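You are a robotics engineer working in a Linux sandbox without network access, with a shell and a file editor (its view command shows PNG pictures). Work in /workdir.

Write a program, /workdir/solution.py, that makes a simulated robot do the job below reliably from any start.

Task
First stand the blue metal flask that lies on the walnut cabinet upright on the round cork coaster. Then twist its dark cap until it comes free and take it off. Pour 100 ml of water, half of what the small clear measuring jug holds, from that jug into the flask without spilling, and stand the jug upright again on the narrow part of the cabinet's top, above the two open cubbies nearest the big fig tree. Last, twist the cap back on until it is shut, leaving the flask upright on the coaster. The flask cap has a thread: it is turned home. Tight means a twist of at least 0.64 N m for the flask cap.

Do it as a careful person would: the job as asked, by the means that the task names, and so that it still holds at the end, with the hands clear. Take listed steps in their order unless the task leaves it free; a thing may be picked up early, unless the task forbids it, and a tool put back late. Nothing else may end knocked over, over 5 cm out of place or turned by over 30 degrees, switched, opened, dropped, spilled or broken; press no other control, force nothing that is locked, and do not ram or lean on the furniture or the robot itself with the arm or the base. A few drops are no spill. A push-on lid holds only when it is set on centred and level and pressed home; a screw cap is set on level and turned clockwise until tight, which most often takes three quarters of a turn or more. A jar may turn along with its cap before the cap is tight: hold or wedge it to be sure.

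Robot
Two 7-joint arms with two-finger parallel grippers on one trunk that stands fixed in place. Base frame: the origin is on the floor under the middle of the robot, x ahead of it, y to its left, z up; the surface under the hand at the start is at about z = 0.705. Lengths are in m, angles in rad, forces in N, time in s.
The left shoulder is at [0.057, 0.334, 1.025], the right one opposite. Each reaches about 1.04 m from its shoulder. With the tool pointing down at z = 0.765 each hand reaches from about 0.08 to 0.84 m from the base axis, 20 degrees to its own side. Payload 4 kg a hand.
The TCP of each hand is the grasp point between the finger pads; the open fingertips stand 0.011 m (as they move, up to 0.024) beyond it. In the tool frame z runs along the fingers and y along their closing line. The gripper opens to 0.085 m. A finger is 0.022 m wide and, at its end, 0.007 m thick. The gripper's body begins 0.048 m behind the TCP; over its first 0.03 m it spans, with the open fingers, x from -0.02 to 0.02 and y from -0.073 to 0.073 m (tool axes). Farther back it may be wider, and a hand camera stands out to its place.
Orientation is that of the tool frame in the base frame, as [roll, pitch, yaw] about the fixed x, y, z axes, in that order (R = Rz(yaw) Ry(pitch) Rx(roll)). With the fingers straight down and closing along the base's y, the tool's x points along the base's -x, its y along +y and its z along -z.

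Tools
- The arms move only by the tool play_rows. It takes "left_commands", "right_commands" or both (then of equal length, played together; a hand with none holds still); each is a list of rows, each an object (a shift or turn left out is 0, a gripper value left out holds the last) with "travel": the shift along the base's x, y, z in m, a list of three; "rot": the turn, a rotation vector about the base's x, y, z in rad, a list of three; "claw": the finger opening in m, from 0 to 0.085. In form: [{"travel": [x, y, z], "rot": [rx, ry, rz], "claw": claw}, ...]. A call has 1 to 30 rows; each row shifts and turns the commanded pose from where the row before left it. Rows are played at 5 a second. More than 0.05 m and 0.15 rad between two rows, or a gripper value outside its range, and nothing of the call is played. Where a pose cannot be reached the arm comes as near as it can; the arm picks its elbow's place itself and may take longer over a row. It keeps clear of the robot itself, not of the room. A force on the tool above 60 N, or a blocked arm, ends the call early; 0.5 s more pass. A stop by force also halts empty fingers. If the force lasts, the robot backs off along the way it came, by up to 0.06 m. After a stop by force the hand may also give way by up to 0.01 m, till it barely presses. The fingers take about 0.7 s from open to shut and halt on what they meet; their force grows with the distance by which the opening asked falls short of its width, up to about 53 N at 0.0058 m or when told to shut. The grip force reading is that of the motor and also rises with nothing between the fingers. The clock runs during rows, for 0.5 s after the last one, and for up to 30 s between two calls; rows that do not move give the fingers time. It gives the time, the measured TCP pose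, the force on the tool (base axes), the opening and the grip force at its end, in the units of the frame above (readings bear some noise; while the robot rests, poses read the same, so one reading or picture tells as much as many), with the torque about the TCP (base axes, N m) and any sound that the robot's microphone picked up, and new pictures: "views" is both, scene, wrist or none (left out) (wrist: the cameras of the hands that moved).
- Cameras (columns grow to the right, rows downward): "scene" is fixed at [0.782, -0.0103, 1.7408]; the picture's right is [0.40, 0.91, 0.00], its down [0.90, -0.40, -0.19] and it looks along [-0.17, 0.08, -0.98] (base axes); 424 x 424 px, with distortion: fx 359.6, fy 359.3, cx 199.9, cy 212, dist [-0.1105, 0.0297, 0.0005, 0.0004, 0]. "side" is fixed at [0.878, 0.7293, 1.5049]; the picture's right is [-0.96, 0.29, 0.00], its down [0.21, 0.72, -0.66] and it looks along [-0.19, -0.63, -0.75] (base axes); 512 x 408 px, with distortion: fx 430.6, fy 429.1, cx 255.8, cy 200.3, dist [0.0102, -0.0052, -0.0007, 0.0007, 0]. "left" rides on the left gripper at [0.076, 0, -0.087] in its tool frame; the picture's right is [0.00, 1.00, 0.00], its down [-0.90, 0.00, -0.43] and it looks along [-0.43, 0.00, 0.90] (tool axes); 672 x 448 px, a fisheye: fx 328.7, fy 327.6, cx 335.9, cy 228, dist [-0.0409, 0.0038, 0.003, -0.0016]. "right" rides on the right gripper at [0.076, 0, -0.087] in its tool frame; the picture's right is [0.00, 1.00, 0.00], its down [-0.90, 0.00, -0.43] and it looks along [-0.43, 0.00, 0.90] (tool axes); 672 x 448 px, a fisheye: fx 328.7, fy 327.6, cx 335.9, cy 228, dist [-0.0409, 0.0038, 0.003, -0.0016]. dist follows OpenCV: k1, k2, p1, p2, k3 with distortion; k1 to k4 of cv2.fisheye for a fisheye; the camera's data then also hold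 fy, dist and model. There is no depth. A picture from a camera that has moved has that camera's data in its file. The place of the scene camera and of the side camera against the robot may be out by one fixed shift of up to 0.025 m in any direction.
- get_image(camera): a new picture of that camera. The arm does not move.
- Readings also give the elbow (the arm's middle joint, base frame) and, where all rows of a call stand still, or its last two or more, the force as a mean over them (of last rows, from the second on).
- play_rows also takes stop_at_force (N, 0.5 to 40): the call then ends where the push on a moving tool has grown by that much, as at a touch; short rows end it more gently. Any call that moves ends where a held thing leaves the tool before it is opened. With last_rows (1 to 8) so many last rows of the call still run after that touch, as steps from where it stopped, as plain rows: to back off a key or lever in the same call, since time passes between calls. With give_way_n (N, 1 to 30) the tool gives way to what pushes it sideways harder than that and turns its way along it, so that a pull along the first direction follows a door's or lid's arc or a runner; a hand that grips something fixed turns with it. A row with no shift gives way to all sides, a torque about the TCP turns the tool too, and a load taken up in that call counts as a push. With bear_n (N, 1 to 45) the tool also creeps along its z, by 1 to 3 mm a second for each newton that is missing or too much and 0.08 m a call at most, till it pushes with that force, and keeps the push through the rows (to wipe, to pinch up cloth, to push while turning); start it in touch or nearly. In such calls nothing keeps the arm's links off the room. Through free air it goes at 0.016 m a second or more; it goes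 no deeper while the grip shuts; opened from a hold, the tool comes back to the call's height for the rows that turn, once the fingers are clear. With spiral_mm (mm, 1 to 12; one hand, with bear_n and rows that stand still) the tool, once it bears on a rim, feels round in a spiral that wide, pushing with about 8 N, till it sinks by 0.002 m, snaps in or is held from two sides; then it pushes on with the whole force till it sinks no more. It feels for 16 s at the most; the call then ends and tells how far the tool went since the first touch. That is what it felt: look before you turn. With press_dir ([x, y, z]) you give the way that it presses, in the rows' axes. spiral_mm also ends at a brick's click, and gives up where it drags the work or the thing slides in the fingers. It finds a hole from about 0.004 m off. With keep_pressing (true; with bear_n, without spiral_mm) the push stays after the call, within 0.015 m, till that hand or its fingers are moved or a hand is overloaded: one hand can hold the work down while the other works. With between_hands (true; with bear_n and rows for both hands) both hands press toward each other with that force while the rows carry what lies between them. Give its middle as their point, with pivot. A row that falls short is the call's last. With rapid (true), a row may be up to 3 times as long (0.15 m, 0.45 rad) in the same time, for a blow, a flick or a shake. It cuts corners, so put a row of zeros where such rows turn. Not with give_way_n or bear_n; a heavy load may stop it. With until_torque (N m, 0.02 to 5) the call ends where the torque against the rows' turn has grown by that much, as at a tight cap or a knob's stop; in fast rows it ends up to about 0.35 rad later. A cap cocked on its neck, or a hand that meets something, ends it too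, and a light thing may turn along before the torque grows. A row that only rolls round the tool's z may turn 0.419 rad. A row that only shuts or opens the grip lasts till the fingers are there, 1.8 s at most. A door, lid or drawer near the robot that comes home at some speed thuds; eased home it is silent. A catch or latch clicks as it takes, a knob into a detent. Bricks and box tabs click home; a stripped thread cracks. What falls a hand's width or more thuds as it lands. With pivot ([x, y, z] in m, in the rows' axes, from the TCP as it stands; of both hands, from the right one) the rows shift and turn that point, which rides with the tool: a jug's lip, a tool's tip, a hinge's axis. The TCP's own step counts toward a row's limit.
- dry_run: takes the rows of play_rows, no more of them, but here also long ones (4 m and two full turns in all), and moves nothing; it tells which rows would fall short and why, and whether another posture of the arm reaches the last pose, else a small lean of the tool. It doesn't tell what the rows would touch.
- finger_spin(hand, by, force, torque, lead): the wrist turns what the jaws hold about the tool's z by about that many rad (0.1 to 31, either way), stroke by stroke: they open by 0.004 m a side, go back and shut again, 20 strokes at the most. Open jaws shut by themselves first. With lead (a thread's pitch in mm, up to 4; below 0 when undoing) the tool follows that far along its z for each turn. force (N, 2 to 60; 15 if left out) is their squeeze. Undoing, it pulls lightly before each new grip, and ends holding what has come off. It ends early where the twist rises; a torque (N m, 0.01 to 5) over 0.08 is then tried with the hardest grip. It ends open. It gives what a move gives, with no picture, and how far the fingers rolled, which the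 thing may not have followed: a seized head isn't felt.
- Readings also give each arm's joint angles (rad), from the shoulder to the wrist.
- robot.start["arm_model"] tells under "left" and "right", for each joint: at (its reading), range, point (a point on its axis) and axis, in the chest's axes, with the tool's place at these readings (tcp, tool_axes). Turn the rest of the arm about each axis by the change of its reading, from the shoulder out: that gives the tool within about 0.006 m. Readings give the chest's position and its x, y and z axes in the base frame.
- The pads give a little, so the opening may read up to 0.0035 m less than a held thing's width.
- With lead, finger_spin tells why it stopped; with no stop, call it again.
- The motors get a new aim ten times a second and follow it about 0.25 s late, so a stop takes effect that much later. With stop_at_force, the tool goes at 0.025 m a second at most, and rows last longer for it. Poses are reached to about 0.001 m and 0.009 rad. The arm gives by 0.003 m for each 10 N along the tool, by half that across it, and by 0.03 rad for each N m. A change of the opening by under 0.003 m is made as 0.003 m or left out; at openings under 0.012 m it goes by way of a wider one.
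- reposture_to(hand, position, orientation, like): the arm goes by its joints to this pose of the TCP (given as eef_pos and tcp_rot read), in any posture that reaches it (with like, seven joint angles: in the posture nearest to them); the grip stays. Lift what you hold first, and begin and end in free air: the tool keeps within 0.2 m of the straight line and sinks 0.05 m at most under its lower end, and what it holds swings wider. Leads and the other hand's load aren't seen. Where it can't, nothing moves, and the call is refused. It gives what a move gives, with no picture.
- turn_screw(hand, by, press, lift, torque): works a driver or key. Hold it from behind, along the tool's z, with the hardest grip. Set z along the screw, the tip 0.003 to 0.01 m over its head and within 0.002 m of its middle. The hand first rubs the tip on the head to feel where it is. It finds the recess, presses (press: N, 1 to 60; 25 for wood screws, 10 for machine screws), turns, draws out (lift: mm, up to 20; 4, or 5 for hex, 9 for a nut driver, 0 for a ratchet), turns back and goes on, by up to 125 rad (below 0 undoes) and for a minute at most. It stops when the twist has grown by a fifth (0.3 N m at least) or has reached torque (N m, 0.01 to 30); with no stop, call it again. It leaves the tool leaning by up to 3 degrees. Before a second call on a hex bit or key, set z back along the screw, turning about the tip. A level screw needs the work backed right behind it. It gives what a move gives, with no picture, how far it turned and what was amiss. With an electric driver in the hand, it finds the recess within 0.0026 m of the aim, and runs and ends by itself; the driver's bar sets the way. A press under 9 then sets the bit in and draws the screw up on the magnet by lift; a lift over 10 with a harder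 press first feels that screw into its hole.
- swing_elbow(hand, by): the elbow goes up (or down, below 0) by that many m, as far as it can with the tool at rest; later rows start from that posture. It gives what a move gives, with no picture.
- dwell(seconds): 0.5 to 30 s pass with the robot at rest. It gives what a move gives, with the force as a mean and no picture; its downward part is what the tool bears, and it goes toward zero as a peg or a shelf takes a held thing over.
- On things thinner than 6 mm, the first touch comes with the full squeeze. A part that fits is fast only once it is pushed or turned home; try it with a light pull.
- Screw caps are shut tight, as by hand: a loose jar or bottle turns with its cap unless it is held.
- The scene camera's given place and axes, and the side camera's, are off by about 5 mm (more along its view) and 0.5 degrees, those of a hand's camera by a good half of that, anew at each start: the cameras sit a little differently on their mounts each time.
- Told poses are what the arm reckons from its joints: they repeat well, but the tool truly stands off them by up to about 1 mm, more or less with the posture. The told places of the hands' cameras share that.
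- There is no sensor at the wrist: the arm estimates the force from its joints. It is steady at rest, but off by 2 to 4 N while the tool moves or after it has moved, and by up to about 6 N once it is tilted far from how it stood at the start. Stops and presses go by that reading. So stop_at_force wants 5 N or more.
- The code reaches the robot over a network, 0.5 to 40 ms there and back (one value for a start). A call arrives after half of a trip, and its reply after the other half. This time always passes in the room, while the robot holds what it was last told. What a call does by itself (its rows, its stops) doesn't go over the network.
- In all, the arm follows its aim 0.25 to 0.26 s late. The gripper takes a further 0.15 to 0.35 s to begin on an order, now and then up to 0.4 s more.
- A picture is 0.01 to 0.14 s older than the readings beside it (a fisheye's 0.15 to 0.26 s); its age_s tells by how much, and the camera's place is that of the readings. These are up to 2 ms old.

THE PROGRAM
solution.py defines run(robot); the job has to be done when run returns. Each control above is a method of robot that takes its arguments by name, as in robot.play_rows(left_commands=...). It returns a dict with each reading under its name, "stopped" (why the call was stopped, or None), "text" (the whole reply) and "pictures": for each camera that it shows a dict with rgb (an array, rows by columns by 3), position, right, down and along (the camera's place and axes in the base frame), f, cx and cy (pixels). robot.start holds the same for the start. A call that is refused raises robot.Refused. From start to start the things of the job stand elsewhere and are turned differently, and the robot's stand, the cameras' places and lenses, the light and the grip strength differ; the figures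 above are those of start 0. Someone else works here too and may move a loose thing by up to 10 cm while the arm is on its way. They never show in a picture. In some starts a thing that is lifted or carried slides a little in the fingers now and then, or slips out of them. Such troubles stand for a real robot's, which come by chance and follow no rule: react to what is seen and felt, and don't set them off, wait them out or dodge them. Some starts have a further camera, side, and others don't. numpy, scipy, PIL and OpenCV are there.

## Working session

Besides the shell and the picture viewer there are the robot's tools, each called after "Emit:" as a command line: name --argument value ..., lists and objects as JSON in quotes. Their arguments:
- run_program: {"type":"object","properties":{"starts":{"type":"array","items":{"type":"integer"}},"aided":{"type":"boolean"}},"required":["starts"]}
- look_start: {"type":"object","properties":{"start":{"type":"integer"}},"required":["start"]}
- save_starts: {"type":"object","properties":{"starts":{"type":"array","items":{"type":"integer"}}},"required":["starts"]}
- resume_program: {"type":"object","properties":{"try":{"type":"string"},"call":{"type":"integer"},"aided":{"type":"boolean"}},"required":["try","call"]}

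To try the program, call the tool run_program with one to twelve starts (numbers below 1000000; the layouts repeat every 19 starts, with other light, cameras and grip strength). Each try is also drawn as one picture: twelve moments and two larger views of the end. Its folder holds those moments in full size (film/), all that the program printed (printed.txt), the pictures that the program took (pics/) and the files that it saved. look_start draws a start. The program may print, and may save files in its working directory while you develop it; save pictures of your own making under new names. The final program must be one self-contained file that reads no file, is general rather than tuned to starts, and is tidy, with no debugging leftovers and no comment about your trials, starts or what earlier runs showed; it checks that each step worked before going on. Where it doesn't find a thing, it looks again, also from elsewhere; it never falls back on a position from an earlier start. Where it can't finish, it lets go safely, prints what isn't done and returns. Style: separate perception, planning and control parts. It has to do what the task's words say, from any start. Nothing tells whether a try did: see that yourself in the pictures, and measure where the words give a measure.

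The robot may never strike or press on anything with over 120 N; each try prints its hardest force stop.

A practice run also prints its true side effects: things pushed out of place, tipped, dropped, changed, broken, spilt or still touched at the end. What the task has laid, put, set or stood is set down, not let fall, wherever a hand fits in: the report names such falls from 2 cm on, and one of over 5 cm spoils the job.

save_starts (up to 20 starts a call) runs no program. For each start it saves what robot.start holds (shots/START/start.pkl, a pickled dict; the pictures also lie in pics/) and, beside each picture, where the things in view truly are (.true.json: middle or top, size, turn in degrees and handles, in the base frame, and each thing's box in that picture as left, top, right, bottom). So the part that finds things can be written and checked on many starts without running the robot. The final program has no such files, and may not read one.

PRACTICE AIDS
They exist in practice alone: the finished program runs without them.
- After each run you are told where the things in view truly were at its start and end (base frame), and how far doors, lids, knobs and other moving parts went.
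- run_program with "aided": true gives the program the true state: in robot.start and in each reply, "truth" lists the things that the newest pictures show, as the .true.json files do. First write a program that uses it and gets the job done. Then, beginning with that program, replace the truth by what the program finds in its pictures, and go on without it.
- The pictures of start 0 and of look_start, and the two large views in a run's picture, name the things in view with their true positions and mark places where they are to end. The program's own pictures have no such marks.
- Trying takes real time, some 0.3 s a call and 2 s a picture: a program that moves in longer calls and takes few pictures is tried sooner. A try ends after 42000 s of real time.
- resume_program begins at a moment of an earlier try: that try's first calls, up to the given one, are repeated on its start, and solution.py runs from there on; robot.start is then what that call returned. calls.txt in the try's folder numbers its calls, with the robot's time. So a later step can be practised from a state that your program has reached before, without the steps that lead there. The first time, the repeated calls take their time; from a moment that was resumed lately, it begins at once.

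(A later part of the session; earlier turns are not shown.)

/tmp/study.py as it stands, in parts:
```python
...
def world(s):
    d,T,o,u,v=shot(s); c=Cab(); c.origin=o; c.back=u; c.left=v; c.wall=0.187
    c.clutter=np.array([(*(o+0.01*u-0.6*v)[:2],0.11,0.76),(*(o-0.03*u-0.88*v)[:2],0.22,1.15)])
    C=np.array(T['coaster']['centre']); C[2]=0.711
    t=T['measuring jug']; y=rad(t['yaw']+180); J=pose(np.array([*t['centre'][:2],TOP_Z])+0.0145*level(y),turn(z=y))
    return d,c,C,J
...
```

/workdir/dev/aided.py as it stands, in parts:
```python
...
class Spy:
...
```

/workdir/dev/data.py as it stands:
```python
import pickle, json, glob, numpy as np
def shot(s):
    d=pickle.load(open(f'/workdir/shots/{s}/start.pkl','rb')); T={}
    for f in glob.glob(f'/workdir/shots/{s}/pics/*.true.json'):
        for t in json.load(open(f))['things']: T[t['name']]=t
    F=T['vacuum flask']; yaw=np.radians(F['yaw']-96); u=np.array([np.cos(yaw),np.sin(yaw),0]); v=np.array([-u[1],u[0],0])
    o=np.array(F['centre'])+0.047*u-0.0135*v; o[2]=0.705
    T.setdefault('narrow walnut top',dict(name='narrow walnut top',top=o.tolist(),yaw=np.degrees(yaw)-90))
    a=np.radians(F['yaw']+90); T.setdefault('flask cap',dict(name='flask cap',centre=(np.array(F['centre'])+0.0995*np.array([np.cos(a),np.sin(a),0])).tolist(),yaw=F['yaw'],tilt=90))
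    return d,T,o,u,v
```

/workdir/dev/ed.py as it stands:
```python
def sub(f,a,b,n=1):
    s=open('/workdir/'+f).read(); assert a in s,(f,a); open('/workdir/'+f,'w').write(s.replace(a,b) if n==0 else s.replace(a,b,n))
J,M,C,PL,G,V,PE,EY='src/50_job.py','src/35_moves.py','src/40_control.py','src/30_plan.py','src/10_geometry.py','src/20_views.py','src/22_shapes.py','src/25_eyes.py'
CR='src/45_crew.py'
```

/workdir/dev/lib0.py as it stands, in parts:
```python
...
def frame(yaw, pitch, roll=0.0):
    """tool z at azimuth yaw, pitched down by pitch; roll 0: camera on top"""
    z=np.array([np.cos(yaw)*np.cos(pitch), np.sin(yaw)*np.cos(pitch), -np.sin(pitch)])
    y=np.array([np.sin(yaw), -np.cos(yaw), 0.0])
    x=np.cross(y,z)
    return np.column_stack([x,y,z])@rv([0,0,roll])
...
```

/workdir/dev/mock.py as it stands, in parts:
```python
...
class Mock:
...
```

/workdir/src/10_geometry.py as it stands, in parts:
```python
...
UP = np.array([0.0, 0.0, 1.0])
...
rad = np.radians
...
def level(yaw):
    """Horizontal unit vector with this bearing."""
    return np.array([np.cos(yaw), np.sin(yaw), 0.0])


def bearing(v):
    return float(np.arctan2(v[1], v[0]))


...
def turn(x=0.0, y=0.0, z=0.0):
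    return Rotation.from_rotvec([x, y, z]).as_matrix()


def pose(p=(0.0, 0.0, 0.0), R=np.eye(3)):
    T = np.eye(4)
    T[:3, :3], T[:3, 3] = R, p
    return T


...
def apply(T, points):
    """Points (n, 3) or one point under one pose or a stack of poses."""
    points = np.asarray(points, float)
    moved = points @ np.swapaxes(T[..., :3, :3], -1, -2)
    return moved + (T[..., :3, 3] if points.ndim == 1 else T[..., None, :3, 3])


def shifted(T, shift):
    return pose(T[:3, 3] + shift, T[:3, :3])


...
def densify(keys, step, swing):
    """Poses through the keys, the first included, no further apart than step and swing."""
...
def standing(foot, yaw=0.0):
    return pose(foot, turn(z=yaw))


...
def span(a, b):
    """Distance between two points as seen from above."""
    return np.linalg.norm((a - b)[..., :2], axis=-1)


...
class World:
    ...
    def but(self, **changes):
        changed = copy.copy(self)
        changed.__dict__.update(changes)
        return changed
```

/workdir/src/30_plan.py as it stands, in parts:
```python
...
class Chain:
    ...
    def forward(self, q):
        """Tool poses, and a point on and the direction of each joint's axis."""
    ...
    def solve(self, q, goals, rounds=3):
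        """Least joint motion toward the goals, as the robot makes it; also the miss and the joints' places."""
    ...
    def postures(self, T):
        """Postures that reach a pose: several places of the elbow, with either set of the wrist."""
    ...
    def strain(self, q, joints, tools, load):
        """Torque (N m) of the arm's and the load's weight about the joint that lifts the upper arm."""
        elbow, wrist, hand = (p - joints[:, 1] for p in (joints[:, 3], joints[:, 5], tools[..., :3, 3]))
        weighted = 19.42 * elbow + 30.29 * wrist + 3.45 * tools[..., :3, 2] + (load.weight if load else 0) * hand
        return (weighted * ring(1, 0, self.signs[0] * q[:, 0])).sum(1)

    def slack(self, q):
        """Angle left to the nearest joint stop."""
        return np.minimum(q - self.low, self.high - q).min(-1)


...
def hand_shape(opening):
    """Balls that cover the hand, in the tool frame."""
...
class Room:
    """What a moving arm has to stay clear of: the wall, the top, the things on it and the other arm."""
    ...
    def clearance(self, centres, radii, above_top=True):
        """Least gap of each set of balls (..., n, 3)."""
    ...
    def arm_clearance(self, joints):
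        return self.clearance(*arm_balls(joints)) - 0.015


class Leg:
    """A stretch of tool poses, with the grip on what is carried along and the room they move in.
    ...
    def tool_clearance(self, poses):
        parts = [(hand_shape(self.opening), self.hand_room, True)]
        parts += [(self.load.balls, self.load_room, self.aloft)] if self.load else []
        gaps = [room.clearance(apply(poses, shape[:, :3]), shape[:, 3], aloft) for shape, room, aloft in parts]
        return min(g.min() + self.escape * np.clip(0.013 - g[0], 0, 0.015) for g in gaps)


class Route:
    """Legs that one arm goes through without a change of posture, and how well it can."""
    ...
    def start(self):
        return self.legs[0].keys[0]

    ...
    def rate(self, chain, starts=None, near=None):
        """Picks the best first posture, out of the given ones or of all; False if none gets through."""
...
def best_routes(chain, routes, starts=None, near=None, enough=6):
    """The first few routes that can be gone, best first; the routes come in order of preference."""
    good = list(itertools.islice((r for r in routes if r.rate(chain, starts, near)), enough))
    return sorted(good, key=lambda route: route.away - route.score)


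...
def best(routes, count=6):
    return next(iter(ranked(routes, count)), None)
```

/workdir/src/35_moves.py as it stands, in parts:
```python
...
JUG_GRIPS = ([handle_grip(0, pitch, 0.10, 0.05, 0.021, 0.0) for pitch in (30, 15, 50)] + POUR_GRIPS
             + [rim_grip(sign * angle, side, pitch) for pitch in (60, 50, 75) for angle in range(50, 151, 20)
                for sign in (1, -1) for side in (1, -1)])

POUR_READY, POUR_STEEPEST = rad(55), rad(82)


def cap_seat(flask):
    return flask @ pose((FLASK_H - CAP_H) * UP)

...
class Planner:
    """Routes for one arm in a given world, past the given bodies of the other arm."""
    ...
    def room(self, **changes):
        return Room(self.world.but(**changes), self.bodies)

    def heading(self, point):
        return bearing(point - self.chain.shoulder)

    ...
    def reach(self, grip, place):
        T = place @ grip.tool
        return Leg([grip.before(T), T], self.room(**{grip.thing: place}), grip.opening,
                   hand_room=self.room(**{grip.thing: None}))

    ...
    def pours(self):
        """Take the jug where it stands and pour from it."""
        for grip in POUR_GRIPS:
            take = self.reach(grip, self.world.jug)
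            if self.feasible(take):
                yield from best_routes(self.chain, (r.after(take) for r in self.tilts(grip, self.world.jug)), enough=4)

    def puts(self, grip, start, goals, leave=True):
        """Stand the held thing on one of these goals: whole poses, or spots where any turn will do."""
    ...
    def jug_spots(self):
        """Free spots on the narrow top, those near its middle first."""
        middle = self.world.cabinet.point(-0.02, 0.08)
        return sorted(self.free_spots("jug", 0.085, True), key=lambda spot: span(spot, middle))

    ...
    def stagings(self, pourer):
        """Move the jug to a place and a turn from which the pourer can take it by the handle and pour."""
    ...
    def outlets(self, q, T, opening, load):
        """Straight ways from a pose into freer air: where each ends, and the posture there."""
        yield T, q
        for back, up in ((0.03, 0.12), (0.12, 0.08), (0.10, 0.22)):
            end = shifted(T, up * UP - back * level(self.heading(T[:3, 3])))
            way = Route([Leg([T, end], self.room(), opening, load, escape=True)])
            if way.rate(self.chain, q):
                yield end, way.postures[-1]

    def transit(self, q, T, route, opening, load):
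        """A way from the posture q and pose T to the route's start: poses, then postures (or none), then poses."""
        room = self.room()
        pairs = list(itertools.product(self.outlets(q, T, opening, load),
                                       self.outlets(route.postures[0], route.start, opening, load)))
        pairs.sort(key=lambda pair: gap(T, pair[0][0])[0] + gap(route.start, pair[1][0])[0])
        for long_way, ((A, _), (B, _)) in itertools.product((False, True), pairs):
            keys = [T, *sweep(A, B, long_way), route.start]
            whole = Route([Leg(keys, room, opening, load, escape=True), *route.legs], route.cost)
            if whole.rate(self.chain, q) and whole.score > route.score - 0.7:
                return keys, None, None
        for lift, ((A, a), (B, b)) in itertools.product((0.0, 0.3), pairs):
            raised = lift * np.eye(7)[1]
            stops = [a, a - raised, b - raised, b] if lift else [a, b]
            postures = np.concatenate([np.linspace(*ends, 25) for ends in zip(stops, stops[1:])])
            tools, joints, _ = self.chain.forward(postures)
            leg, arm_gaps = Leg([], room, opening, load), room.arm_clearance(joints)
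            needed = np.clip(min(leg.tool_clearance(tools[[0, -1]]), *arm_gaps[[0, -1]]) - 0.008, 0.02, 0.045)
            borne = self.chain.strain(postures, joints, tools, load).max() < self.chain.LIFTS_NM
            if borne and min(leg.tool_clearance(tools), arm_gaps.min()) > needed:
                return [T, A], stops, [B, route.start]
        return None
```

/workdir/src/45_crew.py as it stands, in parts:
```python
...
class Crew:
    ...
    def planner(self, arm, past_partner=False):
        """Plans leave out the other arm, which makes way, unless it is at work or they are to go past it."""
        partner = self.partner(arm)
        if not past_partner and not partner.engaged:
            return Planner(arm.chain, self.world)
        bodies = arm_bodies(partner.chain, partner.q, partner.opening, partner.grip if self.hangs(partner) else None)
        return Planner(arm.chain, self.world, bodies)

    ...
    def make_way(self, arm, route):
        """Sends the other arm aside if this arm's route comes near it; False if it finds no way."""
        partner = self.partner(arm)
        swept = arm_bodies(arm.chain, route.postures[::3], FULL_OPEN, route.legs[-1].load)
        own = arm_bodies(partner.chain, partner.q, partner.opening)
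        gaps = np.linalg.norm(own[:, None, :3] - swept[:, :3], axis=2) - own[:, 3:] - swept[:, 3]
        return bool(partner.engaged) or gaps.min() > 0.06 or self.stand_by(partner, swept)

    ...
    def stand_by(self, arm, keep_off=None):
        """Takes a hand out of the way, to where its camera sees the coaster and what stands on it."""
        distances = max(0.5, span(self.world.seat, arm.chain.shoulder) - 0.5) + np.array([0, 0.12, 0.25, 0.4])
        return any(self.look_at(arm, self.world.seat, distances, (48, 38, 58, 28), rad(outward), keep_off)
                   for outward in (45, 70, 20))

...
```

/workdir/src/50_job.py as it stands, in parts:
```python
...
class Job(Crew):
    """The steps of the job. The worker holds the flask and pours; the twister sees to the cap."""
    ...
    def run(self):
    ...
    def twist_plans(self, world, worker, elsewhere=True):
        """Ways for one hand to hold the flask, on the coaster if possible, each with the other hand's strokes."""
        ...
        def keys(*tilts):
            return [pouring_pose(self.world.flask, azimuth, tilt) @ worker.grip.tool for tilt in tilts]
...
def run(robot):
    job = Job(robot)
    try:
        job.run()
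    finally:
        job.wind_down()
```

```bash
cd /workdir && export OMP_NUM_THREADS=1 && cat > dev/dbg.py <<'E'
"""runs the mock until the first Trouble, and leaves job j, mock m"""
import sys; sys.path.insert(0,'/workdir/dev')
from mock import *
def until(k,n=1):
    m=Mock(k%19,np.random.default_rng(k) if k>=19 else None); j=Job(Spy(m)); out=io.StringIO(); j.TROUBLES=n
    with contextlib.redirect_stdout(out): j.run()
    c=j.world.cabinet; uv=lambda T:None if T is None else ((T[:3,3]-c.origin)@c.frame[:3,:2]).round(3).tolist()+[round(np.degrees(bearing(T[:3,0])))]
    print(k,'worker',j.worker.hand,{n:uv(getattr(j.world,n)) for n in('coaster','flask','jug','cap')},'robot',uv(np.eye(4)),[l for l in out.getvalue().splitlines() if l.startswith('Tr')])
    return j,m,out.getvalue().splitlines()
E
cat > /tmp/t.py <<'E'
import sys; sys.path.insert(0,'/workdir/dev')
from dbg import *
for k in (41,31):
    j,m,L=until(k); P=j.twist_plans(j.world,j.worker); print(len(P),[(round(p.score,2),len(p.legs),p.postures[0].round(2)) for p in P]); print('q',j.worker.q.round(2),j.worker.pose[:3,3].round(3),j.twister.pose[:3,3].round(3))
    for p in P: print(p.start[:3,3].round(3), j.make_way(j.worker,p), j.planner(j.worker,True).transit(j.worker.q,j.worker.aim,p,j.worker.opening,None) is not None, len(list(j.planner(j.worker,True).outlets(p.postures[0],p.start,0.085,None))),len(list(j.planner(j.worker,True).outlets(j.worker.q,j.worker.aim,0.085,None))))
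    stood = j.world.but(flask=standing(j.world.seat)); print(len(j.twist_plans(stood,j.worker)),(j.world.flask-stood.flask)[:3,3])
E
python3 /tmp/t.py
```

```text
41 worker right {'coaster': [0.099, -0.146, 0], 'flask': [0.099, -0.146, 0], 'jug': [-0.09, -0.208, 126], 'cap': None} robot [-0.81, -0.068, 0] ['Trouble: the right hand finds no way to the flask.']
1 [(np.float64(3.96), 1, array([ 0.86,  1.52,  0.42,  0.75,  1.21,  0.99, -2.19]))]
q [-0.3   0.98 -0.38  0.66 -0.12  1.35 -1.95] [ 0.772 -0.33   0.975] [0.815 0.19  0.979]
[ 0.823 -0.031  0.792] True False 1 4
1 [-3.33066907e-16  3.46944695e-16  0.00000000e+00]
31 worker left {'coaster': [0.009, -0.103, 0], 'flask': [0.009, -0.103, 0], 'jug': [0.049, -0.306, -27], 'cap': None} robot [-0.91, -0.119, 0] ['Trouble: the left hand finds no way to the flask.']
5 [(np.float64(6.16), 2, array([-1.33,  1.79, -0.97,  2.28,  0.36, -1.56,  1.29])), (np.float64(6.14), 2, array([-1.33,  1.79, -0.97,  2.28,  0.36, -1.56,  1.29])), (np.float64(6.11), 2, array([-1.33,  1.79, -0.97,  2.28,  0.36, -1.56,  1.29])), (np.float64(5.52), 2, array([-1.33,  1.79, -0.97,  2.28,  0.36, -1.56,  1.29])), (np.float64(5.5), 2, array([-1.33,  1.79, -0.97,  2.28,  0.36, -1.56,  1.29]))]
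q [-1.54  1.13 -1.2   2.2  -0.35 -0.67  1.33] [0.554 0.639 0.899] [0.579 0.014 1.386]
[0.553 0.612 0.792] True False 1 3
[0.553 0.612 0.792] True False 1 3
[0.553 0.612 0.792] True False 1 3
[0.553 0.612 0.792] True False 1 3
[0.553 0.612 0.792] True False 1 3
5 [6.66133815e-16 0.00000000e+00 0.00000000e+00]
```

```bash
cd /workdir && export OMP_NUM_THREADS=1 && cat > /tmp/t.py <<'E'
import sys; sys.path.insert(0,'/workdir/dev')
from dbg import *
for k in (41,31):
    j,m,L=until(k); P=j.twist_plans(j.world,j.worker); p=P[0]; pl=j.planner(j.worker,True); ch=pl.chain; T=p.start; print(T[:3,2].round(2))
    for back, up in ((0,0),(0.03, 0.12), (0.12, 0.08), (0.10, 0.22)):
        end = shifted(T, up * UP - back * level(pl.heading(T[:3, 3]))); leg=Leg([T,end],pl.room(),0.085,None,escape=True); path=densify(leg.keys,0.02,0.16); q=p.postures[:1]; out=[]
        for X in path:
            q,miss,jo=ch.solve(q,X); out.append((round(miss[0]*1e3,1),round(pl.room().clearance(apply(X,hand_shape(.085)[:,:3]),hand_shape(.085)[:,3])*1e3),round(pl.room().arm_clearance(jo)[0]*1e3),round(Room(j.world).arm_clearance(jo)[0]*1e3),round(ch.slack(q)[0],2),round(ch.strain(q,jo,X,None)[0],1)))
        print(str(out).replace('np.float64',''))
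E
python3 /tmp/t.py
```

```text
41 worker right {'coaster': [0.099, -0.146, 0], 'flask': [0.099, -0.146, 0], 'jug': [-0.09, -0.208, 126], 'cap': None} robot [-0.81, -0.068, 0] ['Trouble: the right hand finds no way to the flask.']
[ 0.86 -0.47 -0.21]
[((0.0), 10, 46, 46, (0.68), (28.8)), ((0.0), 10, 46, 46, (0.68), (28.8))]
[((0.0), 10, 46, 46, (0.68), (28.8)), ((0.0), 7, 43, 43, (0.72), (28.6)), ((0.0), 5, 41, 41, (0.77), (28.4)), ((0.0), 2, 39, 39, (0.81), (28.2)), ((0.0), 9, 37, 37, (0.85), (27.9)), ((0.0), 21, 35, 35, (0.85), (27.7)), ((0.0), 36, 33, 33, (0.86), (27.4)), ((0.0), 52, 32, 32, (0.87), (27.2))]
[((0.0), 10, 46, 46, (0.68), (28.8)), ((0.0), 1, 39, 39, (0.73), (28.2)), ((0.0), -7, 33, 33, (0.75), (27.6)), ((0.0), -16, 27, 27, (0.71), (27.0)), ((0.0), -23, 21, 21, (0.66), (26.3)), ((0.0), -21, 15, 15, (0.63), (25.7)), ((0.0), -11, 7, 7, (0.59), (25.0)), ((0.0), -1, 0, 0, (0.56), (24.4)), ((0.0), 9, -7, -7, (0.53), (23.7))]
[((0.0), 10, 46, 46, (0.68), (28.8)), ((0.0), 5, 42, 42, (0.73), (28.5)), ((0.0), 1, 38, 38, (0.78), (28.1)), ((0.0), -3, 35, 35, (0.81), (27.8)), ((0.0), 2, 31, 31, (0.8), (27.4)), ((0.0), 16, 28, 28, (0.79), (27.0)), ((0.0), 31, 26, 26, (0.79), (26.6)), ((0.0), 48, 23, 23, (0.79), (26.2)), ((0.0), 65, 19, 19, (0.79), (25.8)), ((0.0), 81, 15, 15, (0.79), (25.3)), ((0.0), 95, 12, 12, (0.8), (24.9)), ((0.0), 109, 9, 9, (0.81), (24.5)), ((0.0), 124, 6, 6, (0.83), (24.0)), ((0.0), 139, 4, 4, (0.84), (23.6))]
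31 worker left {'coaster': [0.009, -0.103, 0], 'flask': [0.009, -0.103, 0], 'jug': [0.049, -0.306, -27], 'cap': None} robot [-0.91, -0.119, 0] ['Trouble: the left hand finds no way to the flask.']
[ 0.85  0.49 -0.21]
[((0.0), 51, 84, 84, (0.25), (15.9)), ((0.0), 51, 84, 84, (0.25), (15.9))]
[((0.0), 51, 84, 84, (0.25), (15.9)), ((0.0), 65, 101, 101, (0.21), (15.9)), ((0.0), 68, 118, 118, (0.17), (15.8)), ((0.0), 72, 135, 135, (0.14), (15.8)), ((0.0), 76, 153, 153, (0.1), (15.8)), ((0.0), 80, 170, 170, (0.07), (15.7)), ((0.0), 84, 187, 187, (0.04), (15.7)), ((0.0), 88, 200, 200, (0.02), (15.6))]
[((0.0), 51, 84, 84, (0.25), (15.9)), ((0.0), 61, 94, 94, (0.19), (15.5)), ((0.0), 71, 104, 104, (0.14), (15.2)), ((0.0), 81, 114, 114, (0.08), (14.9)), ((0.0), 91, 124, 124, (0.02), (14.7)), ((17.8), 101, 127, 127, (0.0), (14.6)), ((45.4), 111, 126, 126, (0.0), (14.6)), ((72.6), 121, 125, 125, (0.0), (14.6)), ((86.1), 131, 124, 124, (0.0), (14.5))]
[((0.0), 51, 84, 84, (0.25), (15.9)), ((0.0), 67, 101, 101, (0.2), (15.8)), ((0.0), 75, 118, 118, (0.15), (15.7)), ((0.0), 82, 135, 135, (0.11), (15.6)), ((0.0), 89, 152, 152, (0.06), (15.5)), ((0.0), 96, 169, 169, (0.02), (15.4)), ((9.6), 104, 183, 183, (0.0), (15.4)), ((28.8), 111, 197, 197, (0.0), (15.5)), ((46.6), 118, 200, 200, (0.0), (15.6)), ((62.8), 126, 200, 200, (0.0), (15.6)), ((76.6), 136, 199, 199, (0.0), (15.6)), ((87.6), 147, 199, 199, (0.0), (15.5)), ((95.3), 159, 198, 198, (0.0), (15.3)), ((99.2), 173, 198, 198, (0.0), (15.1))]
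```

```bash
cd /workdir && export OMP_NUM_THREADS=1 && python3 - <<'E'
import sys; sys.path.insert(0,'dev')
from ed import *
sub(M,'''        yield T, q
        for back, up in ((0.03, 0.12), (0.12, 0.08), (0.10, 0.22)):
            end = shifted(T, up * UP - back * level(self.heading(T[:3, 3])))
''','''        yield T, q
        for shift in OUTLETS:
            end = shifted(T, turn(z=self.heading(T[:3, 3])) @ shift)
''')
sub(M,'''        pairs = list(itertools.product(self.outlets(q, T, opening, load),
                                       self.outlets(route.postures[0], route.start, opening, load)))
''','''        ends = (q, T), (route.postures[0], route.start)
        pairs = list(itertools.product(*(itertools.islice(self.outlets(*end, opening, load), 4) for end in ends)))
''')
sub(M,'''POUR_READY, POUR_STEEPEST = rad(55), rad(82)
''','''POUR_READY, POUR_STEEPEST = rad(55), rad(82)
# Shifts out of a tight place: away from the shoulder, to the left, and up.
OUTLETS = [(-0.03, 0, 0.12), (-0.12, 0, 0.08), (-0.10, 0, 0.22), (0, 0, 0.14), (0.06, 0, 0.13),
           (0, 0.05, 0.14), (0, -0.05, 0.14), (0.05, 0.08, 0.08), (0.05, -0.08, 0.08)]
''')
E
cat > /tmp/t.py <<'E'
import sys; sys.path.insert(0,'/workdir/dev')
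from dbg import *
j,m,L=until(38); print('\n'.join(l[:200] for l in L[-22:]))
E
(python3 /tmp/t.py > /tmp/m2 2>&1 &
cat > /tmp/t2.py <<'E'
import sys; sys.path.insert(0,'/workdir/dev')
from dbg import *
j,m,L=until(44)
stood = j.world.but(flask=standing(j.world.seat), capped=True, cap=None)
for w in j.arms.values():
    pourer=Planner(w.chain,stood.but(capped=False))
    print(w.hand,span(w.chain.shoulder,j.world.seat),span(w.chain.shoulder,j.world.jug[:3,3]),len(j.twist_plans(stood,w,False)),len(j.twist_plans(stood,w,True)),len(j.twist_plans(stood.but(jug=None),w,False)),bool(best(pourer.pours(),1)),sum(Route([pourer.reach(g,j.world.jug)]).rate(w.chain) for g in JUG_GRIPS),[bool(best(Planner(a.chain,j.world).stagings(pourer),1)) for a in j.arms.values()])
E
python3 /tmp/t2.py; python3 dev/mock.py 31 41; wait; cat /tmp/m2)
```

```text
44 worker left {'coaster': [-0.132, -0.141, 0], 'flask': [0.054, 0.024, -180], 'jug': [0.096, -0.256, -109], 'cap': None} robot [-0.91, -0.119, 0] ['Trouble: the things are out of reach.']
left 0.7992985601768459 1.0552757561845565 5 5 5 False 0 [False, False]
right 0.7809043497864588 0.9653324552341183 5 5 5 False 0 [False, False]
31 sim 397 real 46 repo 11 shaN stal opel poul shul Nonl  []
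41 sim 458 real 13 repo 12 shaN star oper pour shur Nonr  []
38 worker right {'coaster': [-0.127, -0.133, 0], 'flask': [-0.127, -0.133, 0], 'jug': [0.05, -0.15, 113], 'cap': None} robot [-0.81, -0.168, 0] ['Trouble: the left hand did not get where it should.']
  #106 t275.1 play l n11 [0.6828, 0.0355, 0.9185] o0.0650 F[0, 0, 0] M[0, 0, 0] q[0.59, 1.11, -0.53, 0.8, 1.24, 1.58, -1.94] | lag[0, 0, 0] HELD cap d[-3, 0, 3] dt0 | cap[0.6828, 0.0355, 0.9095] y0 t0
  #107 t279.6 play l n20 [0.6828, 0.0355, 0.9195] o0.0650 F[0, 0, 0] M[0, 0, 0] q[-0.17, 0.83, -0.83, 1.67, 1.38, 0.25, -0.81] | lag[0, 0, 0] oM[0, 0, 0] HELD cap d[-1, 0, 1] dt0 | cap[0.6828, 0.0355,
  #108 t281.3 play l n1 [0.6828, 0.0355, 0.9195] o0.0850 F[0, 0, 0] M[0, 0, 0] q[-0.17, 0.83, -0.83, 1.67, 1.38, 0.25, -0.81] | lag[0, 0, 0]
  #109 t284.2 play l n12 [0.6828, 0.0355, 0.9205] o0.0850 F[0, 0, 0] M[0, 0, 0] q[0.65, 1.08, -0.32, 0.8, 1.07, 1.51, -1.9] | lag[0, 0, 0]
  #110 t285.9 play l n1 [0.6828, 0.0355, 0.9205] o0.0650 F[0, 0, 0] M[0, 0, 0] q[0.65, 1.08, -0.32, 0.8, 1.07, 1.51, -1.9] | lag[0, 0, 0]
  #111 t290.4 play l n20 [0.6828, 0.0355, 0.9185] o0.0650 F[0, 0, 0] M[0, 0, 0] q[-0.13, 0.8, -0.75, 1.67, 1.3, 0.2, -0.76] | lag[0, 0, 0] oM[0, 0, 0] HELD cap d[-1, 0, 1] dt0 | cap[0.6828, 0.0355, 0.
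  #112 t292.1 play l n1 [0.6828, 0.0355, 0.9185] o0.0850 F[0, 0, 0] M[0, 0, 0] q[-0.13, 0.8, -0.75, 1.67, 1.3, 0.2, -0.76] | lag[0, 0, 0]
  #113 t295.0 play l n12 [0.6828, 0.0355, 0.9195] o0.0850 F[0, 0, 0] M[0, 0, 0] q[0.75, 1.06, -0.04, 0.81, 0.83, 1.41, -1.84] | lag[0, 0, 0]
  #114 t296.7 play l n1 [0.6828, 0.0355, 0.9195] o0.0650 F[0, 0, 0] M[0, 0, 0] q[0.75, 1.06, -0.04, 0.81, 0.83, 1.41, -1.84] | lag[0, 0, 0]
  #115 t301.2 play l n20 [0.6828, 0.0355, 0.9175] o0.0650 F[0, 0, 0] M[0, 0, 0] q[0.15, 0.68, -0.27, 1.68, 2.04, -0.13, -1.68] | lag[0, 0, 0] oM[0, 0, 0] HELD cap d[-1, 0, 1] dt0 | cap[0.6828, 0.0355,
  #116 t302.9 play l n1 [0.6828, 0.0355, 0.9175] o0.0850 F[0, 0, 0] M[0, 0, 0] q[0.15, 0.68, -0.27, 1.68, 2.04, -0.13, -1.68] | lag[0, 0, 0]
  #117 t305.8 play l n12 [0.6828, 0.0355, 0.9185] o0.0850 F[0, 0, 0] M[0, 0, 0] q[0.78, 1.06, 0.06, 0.82, 0.75, 1.38, -1.81] | lag[0, 0, 0]
  #118 t307.5 play l n1 [0.6828, 0.0355, 0.9185] o0.0650 F[0, 0, 0] M[0, 0, 0] q[0.78, 1.06, 0.06, 0.82, 0.75, 1.38, -1.81] | lag[0, 0, 0]
  #119 t312.0 play l n20 [0.6828, 0.0355, 0.9165] o0.0650 F[0, 0, 0] M[0, 0, 0] q[0.15, 0.68, -0.27, 1.69, 2.01, -0.13, -1.65] | lag[0, 0, 0] oM[0, 0, 0] HELD cap d[-1, 0, 1] dt0 | cap[0.6828, 0.0355,
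  #120 t313.7 play l n1 [0.6828, 0.0355, 0.9165] o0.0850 F[0, 0, 0] M[0, 0, 0] q[0.15, 0.68, -0.27, 1.69, 2.01, -0.13, -1.65] | lag[0, 0, 0]
  #121 t316.6 play l n12 [0.6828, 0.0355, 0.9175] o0.0850 F[0, 0, 0] M[0, 0, 0] q[0.78, 1.06, 0.06, 0.82, 0.75, 1.38, -1.81] | lag[0, 0, 0]
  #122 t318.3 play l n1 [0.6828, 0.0355, 0.9175] o0.0650 F[0, 0, 0] M[0, 0, 0] q[0.78, 1.06, 0.06, 0.82, 0.75, 1.38, -1.81] | lag[0, 0, 0]
  #123 t322.3 play l n20 [0.6828, 0.0355, 0.9155] o0.0650 F[0, 0, 0] M[0, 0, 0] STOP torque q[0.12, 0.69, -0.31, 1.68, 2.12, -0.11, -1.75] | lag[0, 0, 0] oM[0, 0, 0] HELD cap d[-1, 0, 1] dt0 | cap[0.6
  #124 t324.0 play l n1 [0.6828, 0.0355, 0.9155] o0.0850 F[0, 0, 0] M[0, 0, 0] q[0.12, 0.69, -0.31, 1.68, 2.12, -0.11, -1.75] | lag[0, 0, 0]
  #125 t326.9 play l n12 [0.6824, 0.0362, 0.9163] o0.0850 F[0, 0, 0] M[0, 0, 0] q[1.09, 1.62, 2.23, 0.87, 1.81, -1.65, -3.05] | lag[0, 1, 0]
  #126 t331.6 play l n21 [0.6824, 0.0362, 0.9163] o0.0850 F[0, 0, 0] M[0, 0, 0] q[1.05, 1.67, 2.41, 0.86, 1.65, -1.73, -3.05] | lag[0, 0, 0]
Trouble: the left hand did not get where it should.
```

```bash
cd /workdir && for s in 57 58 59 60 63 66 69; do echo == $s; grep " oM" runs/016_start$s/printed.txt | sed -E 's/.*(#[0-9]+) t[0-9.]+ play (. n[0-9]+).* (M\[[^]]*\]).*(q\[[^]]*\]).*/\1 \2 \3 \4/' ; done
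```

```text
== 57
#189 l n20 M[0.0, -0.42, 0.34] q[-0.15, 0.87, -0.87, 1.64, -1.73, -0.28, 2.35]
#193 l n20 M[0.42, -0.26, 0.28] q[-0.17, 0.89, -0.92, 1.63, -1.73, -0.34, 2.36]
#197 l n20 M[0.33, 0.04, 0.32] q[-0.18, 0.91, -0.95, 1.63, -1.7, -0.36, 2.35]
#201 l n20 M[0.2, 0.05, 0.55] q[-0.2, 0.93, -1.0, 1.63, -1.63, -0.4, 2.3]
#205 l n20 M[0.28, 0.0, -0.05] q[-0.18, 0.92, -1.0, 1.63, -1.6, -0.42, 2.23]
#209 l n20 M[-0.15, -0.1, -0.11] q[0.53, 1.09, -0.69, 0.95, -1.75, -1.51, 1.21]
== 58
#212 l n11 M[0.45, 0.55, 0.12] q[-0.02, 1.3, -1.19, 1.02, 1.47, 0.47, -0.4]
#216 l n11 M[0.23, 0.27, -0.12] q[-0.01, 1.28, -1.14, 1.02, 1.4, 0.44, -0.37]
#220 l n11 M[-0.02, 0.25, 0.0] q[0.01, 1.25, -1.06, 1.02, 1.31, 0.4, -0.34]
#224 l n11 M[0.19, 0.57, 0.03] q[0.01, 1.24, -1.04, 1.02, 1.28, 0.39, -0.33]
#228 l n11 M[0.14, 0.3, -0.16] q[0.02, 1.24, -1.03, 1.01, 1.26, 0.38, -0.32]
#232 l n11 M[0.19, 0.43, 0.04] q[0.02, 1.24, -1.03, 1.02, 1.27, 0.37, -0.33]
#236 l n11 M[0.13, 0.3, 0.1] q[0.02, 1.24, -1.03, 1.02, 1.27, 0.38, -0.33]
#240 l n11 M[0.25, 0.2, 0.22] q[0.02, 1.24, -1.0, 1.02, 1.25, 0.36, -0.32]
#244 l n11 M[0.2, 0.11, -0.04] q[0.08, 1.17, -0.82, 1.04, 1.21, 0.29, -0.48]
#248 l n11 M[0.29, 0.34, 0.21] q[0.68, 1.09, 0.09, 0.88, 0.96, 0.57, -1.35]
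== 59
#205 l n16 M[0.28, -0.26, 0.53] q[-0.23, 1.22, -1.23, 1.43, 1.87, 0.48, -0.88]
#209 l n16 M[0.36, -0.35, 0.6] q[-0.23, 1.22, -1.23, 1.43, 1.87, 0.49, -0.87]
#213 l n16 M[0.42, -0.08, 0.46] q[-0.23, 1.23, -1.24, 1.43, 1.89, 0.51, -0.88]
#217 l n16 M[0.26, -0.13, 0.41] q[-0.24, 1.23, -1.25, 1.43, 1.87, 0.5, -0.86]
#221 l n16 M[0.33, -0.13, 0.63] q[-0.24, 1.23, -1.25, 1.43, 1.87, 0.51, -0.86]
#225 l n16 M[0.27, -0.43, 0.5] q[-0.24, 1.25, -1.28, 1.43, 1.89, 0.52, -0.86]
#229 l n16 M[0.41, -0.4, 0.15] q[0.2, 1.25, -1.21, 1.24, 2.13, 1.36, -1.7]
#233 l n16 M[0.34, -0.57, -0.51] q[0.33, 1.29, -1.16, 1.03, 2.07, 1.49, -1.74]
== 60
#199 l n16 M[0.14, -0.01, 0.03] q[0.29, 1.23, -0.96, 0.74, 0.44, 0.78, 0.67]
#203 l n16 M[-0.18, 0.03, 0.07] q[0.32, 1.18, -0.77, 0.74, 0.18, 0.76, 0.79]
#207 l n16 M[-0.18, -0.03, 0.11] q[0.35, 1.17, -0.69, 0.73, 0.09, 0.77, 0.83]
#211 l n16 M[-0.02, -0.07, 0.24] q[0.35, 1.16, -0.66, 0.74, 0.06, 0.76, 0.83]
#215 l n16 M[-0.31, 0.27, 0.06] q[0.36, 1.16, -0.65, 0.73, 0.03, 0.77, 0.86]
#219 l n16 M[-0.22, -0.09, 0.22] q[0.36, 1.15, -0.62, 0.74, -0.0, 0.77, 0.87]
#223 l n16 M[-0.3, 0.29, -0.29] q[0.95, 0.96, 0.35, 1.04, -0.09, 0.41, -0.29]
#227 l n16 M[-0.27, -0.21, -0.27] q[1.08, 1.04, 0.56, 0.97, -0.1, 0.52, -0.55]
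== 63
#255 r n6 M[-0.28, 0.36, 0.16] q[0.27, 1.26, -0.37, 0.54, 1.0, 0.56, -0.8]
#259 r n6 M[-0.28, 0.41, -0.01] q[0.26, 1.28, -0.51, 0.51, 1.15, 0.61, -0.83]
#263 r n6 M[-0.28, 0.31, 0.27] q[0.23, 1.28, -0.6, 0.53, 1.26, 0.61, -0.87]
#267 r n6 M[-0.62, 0.13, 0.09] q[0.24, 1.28, -0.53, 0.53, 1.18, 0.6, -0.84]
#271 r n6 M[-0.39, 0.15, -0.08] q[0.25, 1.28, -0.53, 0.53, 1.19, 0.6, -0.85]
#275 r n6 M[-0.41, 0.16, -0.09] q[0.24, 1.28, -0.55, 0.52, 1.2, 0.61, -0.84]
#279 r n6 M[-0.33, 0.08, 0.12] q[0.25, 1.27, -0.49, 0.53, 1.15, 0.59, -0.84]
#283 r n6 M[-0.43, 0.18, -0.01] q[0.23, 1.28, -0.58, 0.53, 1.24, 0.62, -0.86]
#287 r n6 M[-0.34, 0.33, -0.04] q[0.25, 1.27, -0.51, 0.54, 1.18, 0.6, -0.86]
#291 r n6 M[-0.36, 0.46, 0.11] q[0.24, 1.28, -0.54, 0.54, 1.21, 0.6, -0.87]
#295 r n6 M[-0.51, 0.02, 0.05] q[0.25, 1.28, -0.53, 0.54, 1.2, 0.6, -0.87]
#299 r n6 M[-0.58, -0.04, 0.16] q[0.24, 1.28, -0.55, 0.53, 1.22, 0.61, -0.86]
#303 r n6 M[-0.53, -0.08, -0.16] q[0.26, 1.27, -0.49, 0.53, 1.15, 0.6, -0.84]
#307 r n6 M[-0.54, 0.04, 0.2] q[0.23, 1.29, -0.59, 0.53, 1.26, 0.62, -0.86]
#311 r n6 M[-0.65, 0.26, 0.15] q[0.24, 1.28, -0.53, 0.53, 1.19, 0.6, -0.86]
#315 r n6 M[-0.52, 0.17, 0.13] q[0.24, 1.27, -0.52, 0.54, 1.2, 0.6, -0.87]
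#319 r n6 M[-0.54, 0.21, 0.06] q[0.24, 1.28, -0.55, 0.53, 1.21, 0.61, -0.86]
#323 r n6 M[-0.41, 0.28, 0.75] q[0.23, 1.28, -0.57, 0.55, 1.22, 0.59, -0.84]
#347 r n6 M[-0.55, 0.16, -0.27] q[0.01, 1.39, -1.21, 0.62, 1.5, 0.59, -0.39]
#351 r n6 M[-0.46, -0.22, -0.92] q[0.0, 1.39, -1.18, 0.6, 1.33, 0.56, -0.22]
== 66
#229 l n6 M[0.14, -0.1, 0.35] q[0.09, 1.27, -0.87, 0.72, 0.86, 0.43, -0.03]
#233 l n6 M[0.15, -0.37, 0.23] q[0.12, 1.24, -0.75, 0.72, 0.67, 0.39, 0.06]
#237 l n6 M[0.17, -0.24, 0.28] q[0.14, 1.23, -0.66, 0.73, 0.53, 0.37, 0.13]
#241 l n6 M[-0.04, -0.38, 0.04] q[0.15, 1.21, -0.6, 0.73, 0.43, 0.36, 0.18]
#245 l n6 M[0.15, -0.37, 0.07] q[0.16, 1.21, -0.56, 0.73, 0.36, 0.36, 0.22]
#249 l n6 M[0.13, -0.08, 0.24] q[0.17, 1.2, -0.53, 0.73, 0.28, 0.35, 0.28]
#253 l n6 M[0.09, -0.21, 0.2] q[0.18, 1.2, -0.48, 0.73, 0.2, 0.35, 0.32]
#257 l n6 M[0.06, -0.27, 0.19] q[0.19, 1.19, -0.45, 0.73, 0.13, 0.35, 0.36]
#261 l n6 M[0.13, -0.12, 0.34] q[0.19, 1.19, -0.45, 0.74, 0.15, 0.34, 0.34]
#265 l n6 M[0.15, -0.14, 0.16] q[0.2, 1.18, -0.42, 0.73, 0.08, 0.35, 0.39]
#269 l n6 M[-0.01, -0.22, 0.18] q[0.19, 1.19, -0.43, 0.73, 0.09, 0.35, 0.39]
#273 l n6 M[0.14, -0.22, 0.11] q[0.21, 1.18, -0.38, 0.73, 0.0, 0.35, 0.44]
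#277 l n6 M[-0.07, -0.2, 0.15] q[0.21, 1.18, -0.39, 0.73, 0.02, 0.35, 0.43]
#281 l n6 M[0.02, -0.35, 0.14] q[0.22, 1.18, -0.35, 0.74, -0.06, 0.34, 0.48]
#285 l n6 M[0.17, -0.31, 0.25] q[0.22, 1.18, -0.36, 0.73, -0.05, 0.35, 0.47]
#289 l n6 M[0.15, -0.23, 0.18] q[0.21, 1.18, -0.36, 0.73, -0.05, 0.35, 0.47]
#293 l n6 M[-0.11, -0.37, 0.58] q[0.21, 1.18, -0.36, 0.73, -0.03, 0.35, 0.46]
#297 l n6 M[-0.14, -0.06, 0.22] q[0.28, 1.14, -0.23, 0.77, -0.04, 0.29, 0.3]
#301 l n6 M[-0.12, -0.34, -0.38] q[0.56, 1.14, 0.32, 0.79, -0.12, 0.29, -0.22]
== 69
#199 r n16 M[0.09, 0.06, -0.22] q[0.47, 1.17, -0.93, 1.15, -1.33, -1.56, 1.15]
#203 r n16 M[-0.05, 0.3, -0.18] q[0.46, 1.18, -0.96, 1.15, -1.31, -1.58, 1.15]
#207 r n16 M[0.0, 0.28, -0.03] q[0.46, 1.18, -0.96, 1.15, -1.3, -1.58, 1.16]
#211 r n16 M[-0.25, 0.23, -0.12] q[0.45, 1.18, -0.96, 1.15, -1.3, -1.58, 1.15]
#215 r n16 M[-0.11, 0.34, 0.06] q[0.45, 1.18, -0.98, 1.14, -1.29, -1.59, 1.16]
#219 r n16 M[-0.02, 0.19, -0.23] q[0.45, 1.19, -0.98, 1.14, -1.29, -1.59, 1.17]
#223 r n16 M[-0.11, -0.16, -0.44] q[0.18, 1.09, -1.06, 1.58, -1.09, -1.26, 1.23]
#227 r n16 M[0.27, -0.04, 0.01] q[-0.22, 1.08, -1.1, 1.73, -0.86, -0.49, 1.66]
```

```bash
cd /workdir && export OMP_NUM_THREADS=1 && (FAULT=1 python3 dev/mock.py 6 11 8 > /tmp/m1 2>&1 & FAULT=1 python3 dev/mock.py 13 16 > /tmp/m2 2>&1; python3 dev/mock.py 38 >> /tmp/m2 2>&1; wait; cat /tmp/m1 /tmp/m2 | cut -c1-1800)
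```

```text
6 sim 499 real 21 repo 10 shaN stal opel shal opel poul poul shul Nonl  ['FAULT 0 None', 'Trouble: the right hand was stopped: blocked.', 'FAULT 1 None']
11 sim 377 real 24 repo 13 shaN star oper pour pour shur Nonr  ['FAULT 1 None', 'FAULT 1 cap', 'FAULT 0 cap']
8 sim 385 real 48 repo 14 shaN star oper pour pour shar movr shur Nonr  ['FAULT 1 jug', 'FAULT 2 jug', 'Trouble: the right hand finds no way to the narrow top.']
13 sim 354 real 43 repo 11 shaN star oper shar oper pour pour shur Nonr  ['FAULT 0 None', 'Trouble: the right hand was stopped: blocked.', 'FAULT 2 None']
16 sim 337 real 51 repo 7 shaN star oper shar oper pour shur Nonr  ['FAULT 0 None', 'Trouble: the left hand was stopped: blocked.', 'FAULT 0 cap']
38 sim 351 real 100 repo 17 shaN star oper pour pour shur shar shur shar shur shar shur shar shur  ['Trouble: the left hand did not get where it should.', 'Trouble: the right hand finds no way to the flask.', 'Trouble: the right hand finds no way to the flask.', 'Trouble: the right hand finds no way to the flask.', 'TIMEOUT ']
```

```bash
cd /workdir && export OMP_NUM_THREADS=1 && cat > /tmp/t.py <<'E'
import sys; sys.path.insert(0,'/workdir/dev')
from dbg import *
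j,m,L=until(38,2); print('\n'.join(l[:200] for l in L[-16:]))
P=j.twist_plans(j.world,j.worker); print(len(P),[(round(p.score,2),len(p.legs),p.postures[0].round(2)) for p in P]); print('q',j.worker.q.round(2),j.worker.pose[:3,3].round(3),j.twister.q.round(2),j.twister.pose[:3,3].round(3))
for p in P: print(p.start[:3,3].round(3), j.make_way(j.worker,p), j.planner(j.worker,True).transit(j.worker.q,j.worker.aim,p,j.worker.opening,None) is not None, len(list(j.planner(j.worker,True).outlets(p.postures[0],p.start,0.085,None))),len(list(j.planner(j.worker,True).outlets(j.worker.q,j.worker.aim,0.085,None))))
print(j.stand_by(j.twister))
E
cat > /tmp/t2.py <<'E'
import sys; sys.path.insert(0,'/workdir/dev')
from dbg import *
j,m,L=until(8); print('\n'.join(l[:200] for l in L[-12:]))
a=j.worker; pl=j.planner(a); sp=pl.jug_spots(); R=list(itertools.islice(pl.puts(a.grip,a.held,sp),200)); print(len(sp),len(R),a.q.round(2),a.chain.strain(a.q[None],a.chain.forward(a.q[None])[1],a.pose,a.grip))
print(sum(r.rate(a.chain,a.q) for r in R),sum(r.rate(a.chain) for r in R), [round(r.legs[0].tool_clearance(np.array(r.legs[0].keys[:1])),3) for r in R[:3]])
G=best_routes(a.chain,R,a.q,enough=5); print([j.make_way(a,g) for g in G])
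E
python3 /tmp/t.py > /tmp/m1 2>&1 & FAULT=1 python3 /tmp/t2.py; wait; cat /tmp/m1
```

```text
8 worker right {'coaster': [-0.068, -0.232, 0], 'flask': [-0.068, -0.233, 0], 'jug': None, 'cap': [-0.05, 0.1, 0]} robot [-0.81, -0.168, 0] ['Trouble: the right hand finds no way to the narrow top.']
  #75 t195.3 play r n10 [0.701, -0.3675, 0.7921] o0.0320 F[0, 0, 0] M[0, 0, 0] q[-0.78, 1.22, -0.51, 1.85, 1.06, -0.75, 0.1] | lag[0, 0, 0]
  #76 t197.0 play r n1 [0.701, -0.3675, 0.7921] o0.0100 F[0, 0, 0] M[0, 0, 0] q[-0.78, 1.22, -0.51, 1.85, 1.06, -0.75, 0.1] | lag[0, 0, 0]
  #77 t198.5 play r n5 [0.696, -0.3675, 0.8221] o0.0100 F[0, 0, 0] M[0, 0, 0] q[-0.8, 1.15, -0.53, 1.89, 1.06, -0.73, 0.07] | lag[0, 0, 0] HELD jug d[-2, 0, 1] dt0 dy0 | jug[0.662, -0.2942, 0.8055] y-
  #78 t200.2 play l n6 [0.6993, 0.0296, 1.0223] o0.0850 F[0, 0, 0] M[0, 0, 0] q[-0.53, 1.32, -1.57, 1.47, 0.91, 0.5, 0.45] | lag[0, 0, 0]
  #79 t203.7 play r n15 [0.8217, -0.2926, 0.9003] o0.0100 F[0, 0, 0] M[0, 0, 0] q[-0.44, 1.01, -0.5, 1.67, 0.59, -0.57, 0.05] | lag[0, 0, 0] HELD jug d[-2, 0, 1] dt0 dy0 | jug[0.7987, -0.2152, 0.8837]
  #80 t207.6 play r n17 [0.7899, -0.2076, 1.0368] o0.0100 F[0, 0, 0] M[0, 0, 0] q[0.33, 0.66, 0.15, 1.87, -0.16, -0.74, 0.96] | lag[0, 0, 0] HELD jug d[-2, 0, 1] dt0 dy0 | jug[0.7837, -0.1751, 0.9613]
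FAULT 1 jug
  #81 t212.7 play r n23 [0.7735, -0.1642, 1.0811] o0.0100 F[0, 0, 0] M[0, 0, 0] q[0.6, 0.65, 0.34, 1.88, -0.39, -0.81, 1.34] | lag[0, 0, 0] HELD jug d[-2, 0, 1] dt0 dy0 | jug[0.7776, -0.1589, 0.999] y
  #82 t215.2 dwel r n0 [0.7735, -0.1642, 1.0811] o0.0100 F[0, 0, 0] M[0, 0, 0] q[0.6, 0.65, 0.34, 1.88, -0.39, -0.81, 1.34] | HELD jug d[-2, 0, 1] dt0 dy0 |
FAULT 2 jug
  #83 t220.5 play r n24 [0.8217, -0.2926, 0.9003] o0.0100 F[0, 0, 0] M[0, 0, 0] q[-0.44, 1.0, -0.49, 1.67, 0.59, -0.57, 0.04] | lag[0, 0, 0] HELD jug d[-2, 0, 1] dt0 dy0 | jug[0.7987, -0.2152, 0.8837]
Trouble: the right hand finds no way to the narrow top.
7 44 [-0.44  1.   -0.49  1.67  0.59 -0.57  0.04] [26.12810926]
0 10 [np.float64(0.058), np.float64(0.058), np.float64(0.058)]
[]
38 worker right {'coaster': [-0.127, -0.133, 0], 'flask': [-0.127, -0.133, 0], 'jug': [0.05, -0.15, 113], 'cap': None} robot [-0.81, -0.168, 0] ['Trouble: the left hand did not get where it should.', 'Trouble: the right hand finds no way to the flask.']
  #120 t313.7 play l n1 [0.6828, 0.0355, 0.9165] o0.0850 F[0, 0, 0] M[0, 0, 0] q[0.15, 0.68, -0.27, 1.69, 2.01, -0.13, -1.65] | lag[0, 0, 0]
  #121 t316.6 play l n12 [0.6828, 0.0355, 0.9175] o0.0850 F[0, 0, 0] M[0, 0, 0] q[0.78, 1.06, 0.06, 0.82, 0.75, 1.38, -1.81] | lag[0, 0, 0]
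  #122 t318.3 play l n1 [0.6828, 0.0355, 0.9175] o0.0650 F[0, 0, 0] M[0, 0, 0] q[0.78, 1.06, 0.06, 0.82, 0.75, 1.38, -1.81] | lag[0, 0, 0]
  #123 t322.3 play l n20 [0.6828, 0.0355, 0.9155] o0.0650 F[0, 0, 0] M[0, 0, 0] STOP torque q[0.12, 0.69, -0.31, 1.68, 2.12, -0.11, -1.75] | lag[0, 0, 0] oM[0, 0, 0] HELD cap d[-1, 0, 1] dt0 | cap[0.6
  #124 t324.0 play l n1 [0.6828, 0.0355, 0.9155] o0.0850 F[0, 0, 0] M[0, 0, 0] q[0.12, 0.69, -0.31, 1.68, 2.12, -0.11, -1.75] | lag[0, 0, 0]
  #125 t326.9 play l n12 [0.6824, 0.0362, 0.9163] o0.0850 F[0, 0, 0] M[0, 0, 0] q[1.09, 1.62, 2.23, 0.87, 1.81, -1.65, -3.05] | lag[0, 1, 0]
  #126 t331.6 play l n21 [0.6824, 0.0362, 0.9163] o0.0850 F[0, 0, 0] M[0, 0, 0] q[1.05, 1.67, 2.41, 0.86, 1.65, -1.73, -3.05] | lag[0, 0, 0]
Trouble: the left hand did not get where it should.
  #127 t334.1 play l n10 [0.635, -0.0184, 0.9853] o0.0850 F[0, 0, 0] M[0, 0, 0] q[1.11, 1.52, 2.42, 0.7, 1.73, -1.86, -3.05] | lag[0, 0, 0]
  #128 t335.2 play l n3 [0.6349, -0.0185, 0.9853] o0.0850 F[0, 0, 0] M[0, 0, 0] q[1.11, 1.53, 2.42, 0.7, 1.72, -1.86, -3.05] | lag[0, 0, 0]
  #129 t336.9 play r n1 [0.6828, 0.0355, 0.771] o0.0850 F[0, 0, 0] M[0, 0, 0] q[0.04, 1.36, -0.45, 1.75, 0.54, -1.06, 0.35] | lag[0, 0, 0] flask[0.6828, 0.0355, 0.8105] y9 t0
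  #130 t339.4 play r n10 [0.6141, -0.0341, 0.7918] o0.0850 F[0, 0, 0] M[0, 0, 0] q[-0.09, 1.3, -0.4, 2.05, 0.62, -1.25, 0.43] | lag[0, 0, 0]
  #131 t341.5 play r n8 [0.5216, -0.198, 0.9789] o0.0850 F[0, 0, 0] M[0, 0, 0] q[-0.67, 0.56, -0.45, 2.26, 1.49, -0.87, -0.36] | lag[0, 0, 0]
STEP share_out worker right t341
STEP shut_flask worker right t341
Trouble: the right hand finds no way to the flask.
5 [(np.float64(6.64), 1, array([-0.09,  1.3 , -0.4 ,  2.05,  0.62, -1.25,  0.43])), (np.float64(6.59), 1, array([-0.26,  1.29, -0.42,  1.81,  1.16, -0.97,  0.11])), (np.float64(6.57), 1, array([ 0.21,  1.32, -0.39,  2.14,  0.12, -1.58,  0.42])), (np.float64(6.53), 1, array([ 0.51,  1.3 , -0.4 ,  2.05, -0.41, -1.68,  0.29])), (np.float64(6.44), 1, array([ 0.72,  1.29, -0.42,  1.81, -0.85, -1.63,  0.31]))]
q [-0.67  0.56 -0.45  2.26  1.49 -0.87 -0.36] [ 0.522 -0.198  0.979] [ 1.11  1.53  2.42  0.7   1.72 -1.86 -3.05] [ 0.635 -0.018  0.985]
[ 0.614 -0.034  0.792] False False 3 3
[ 0.634 -0.05   0.792] False True 3 3
[ 0.598 -0.014  0.792] False False 1 3
[0.588 0.01  0.792] False False 2 3
[0.585 0.035 0.792] False False 2 3
False
```

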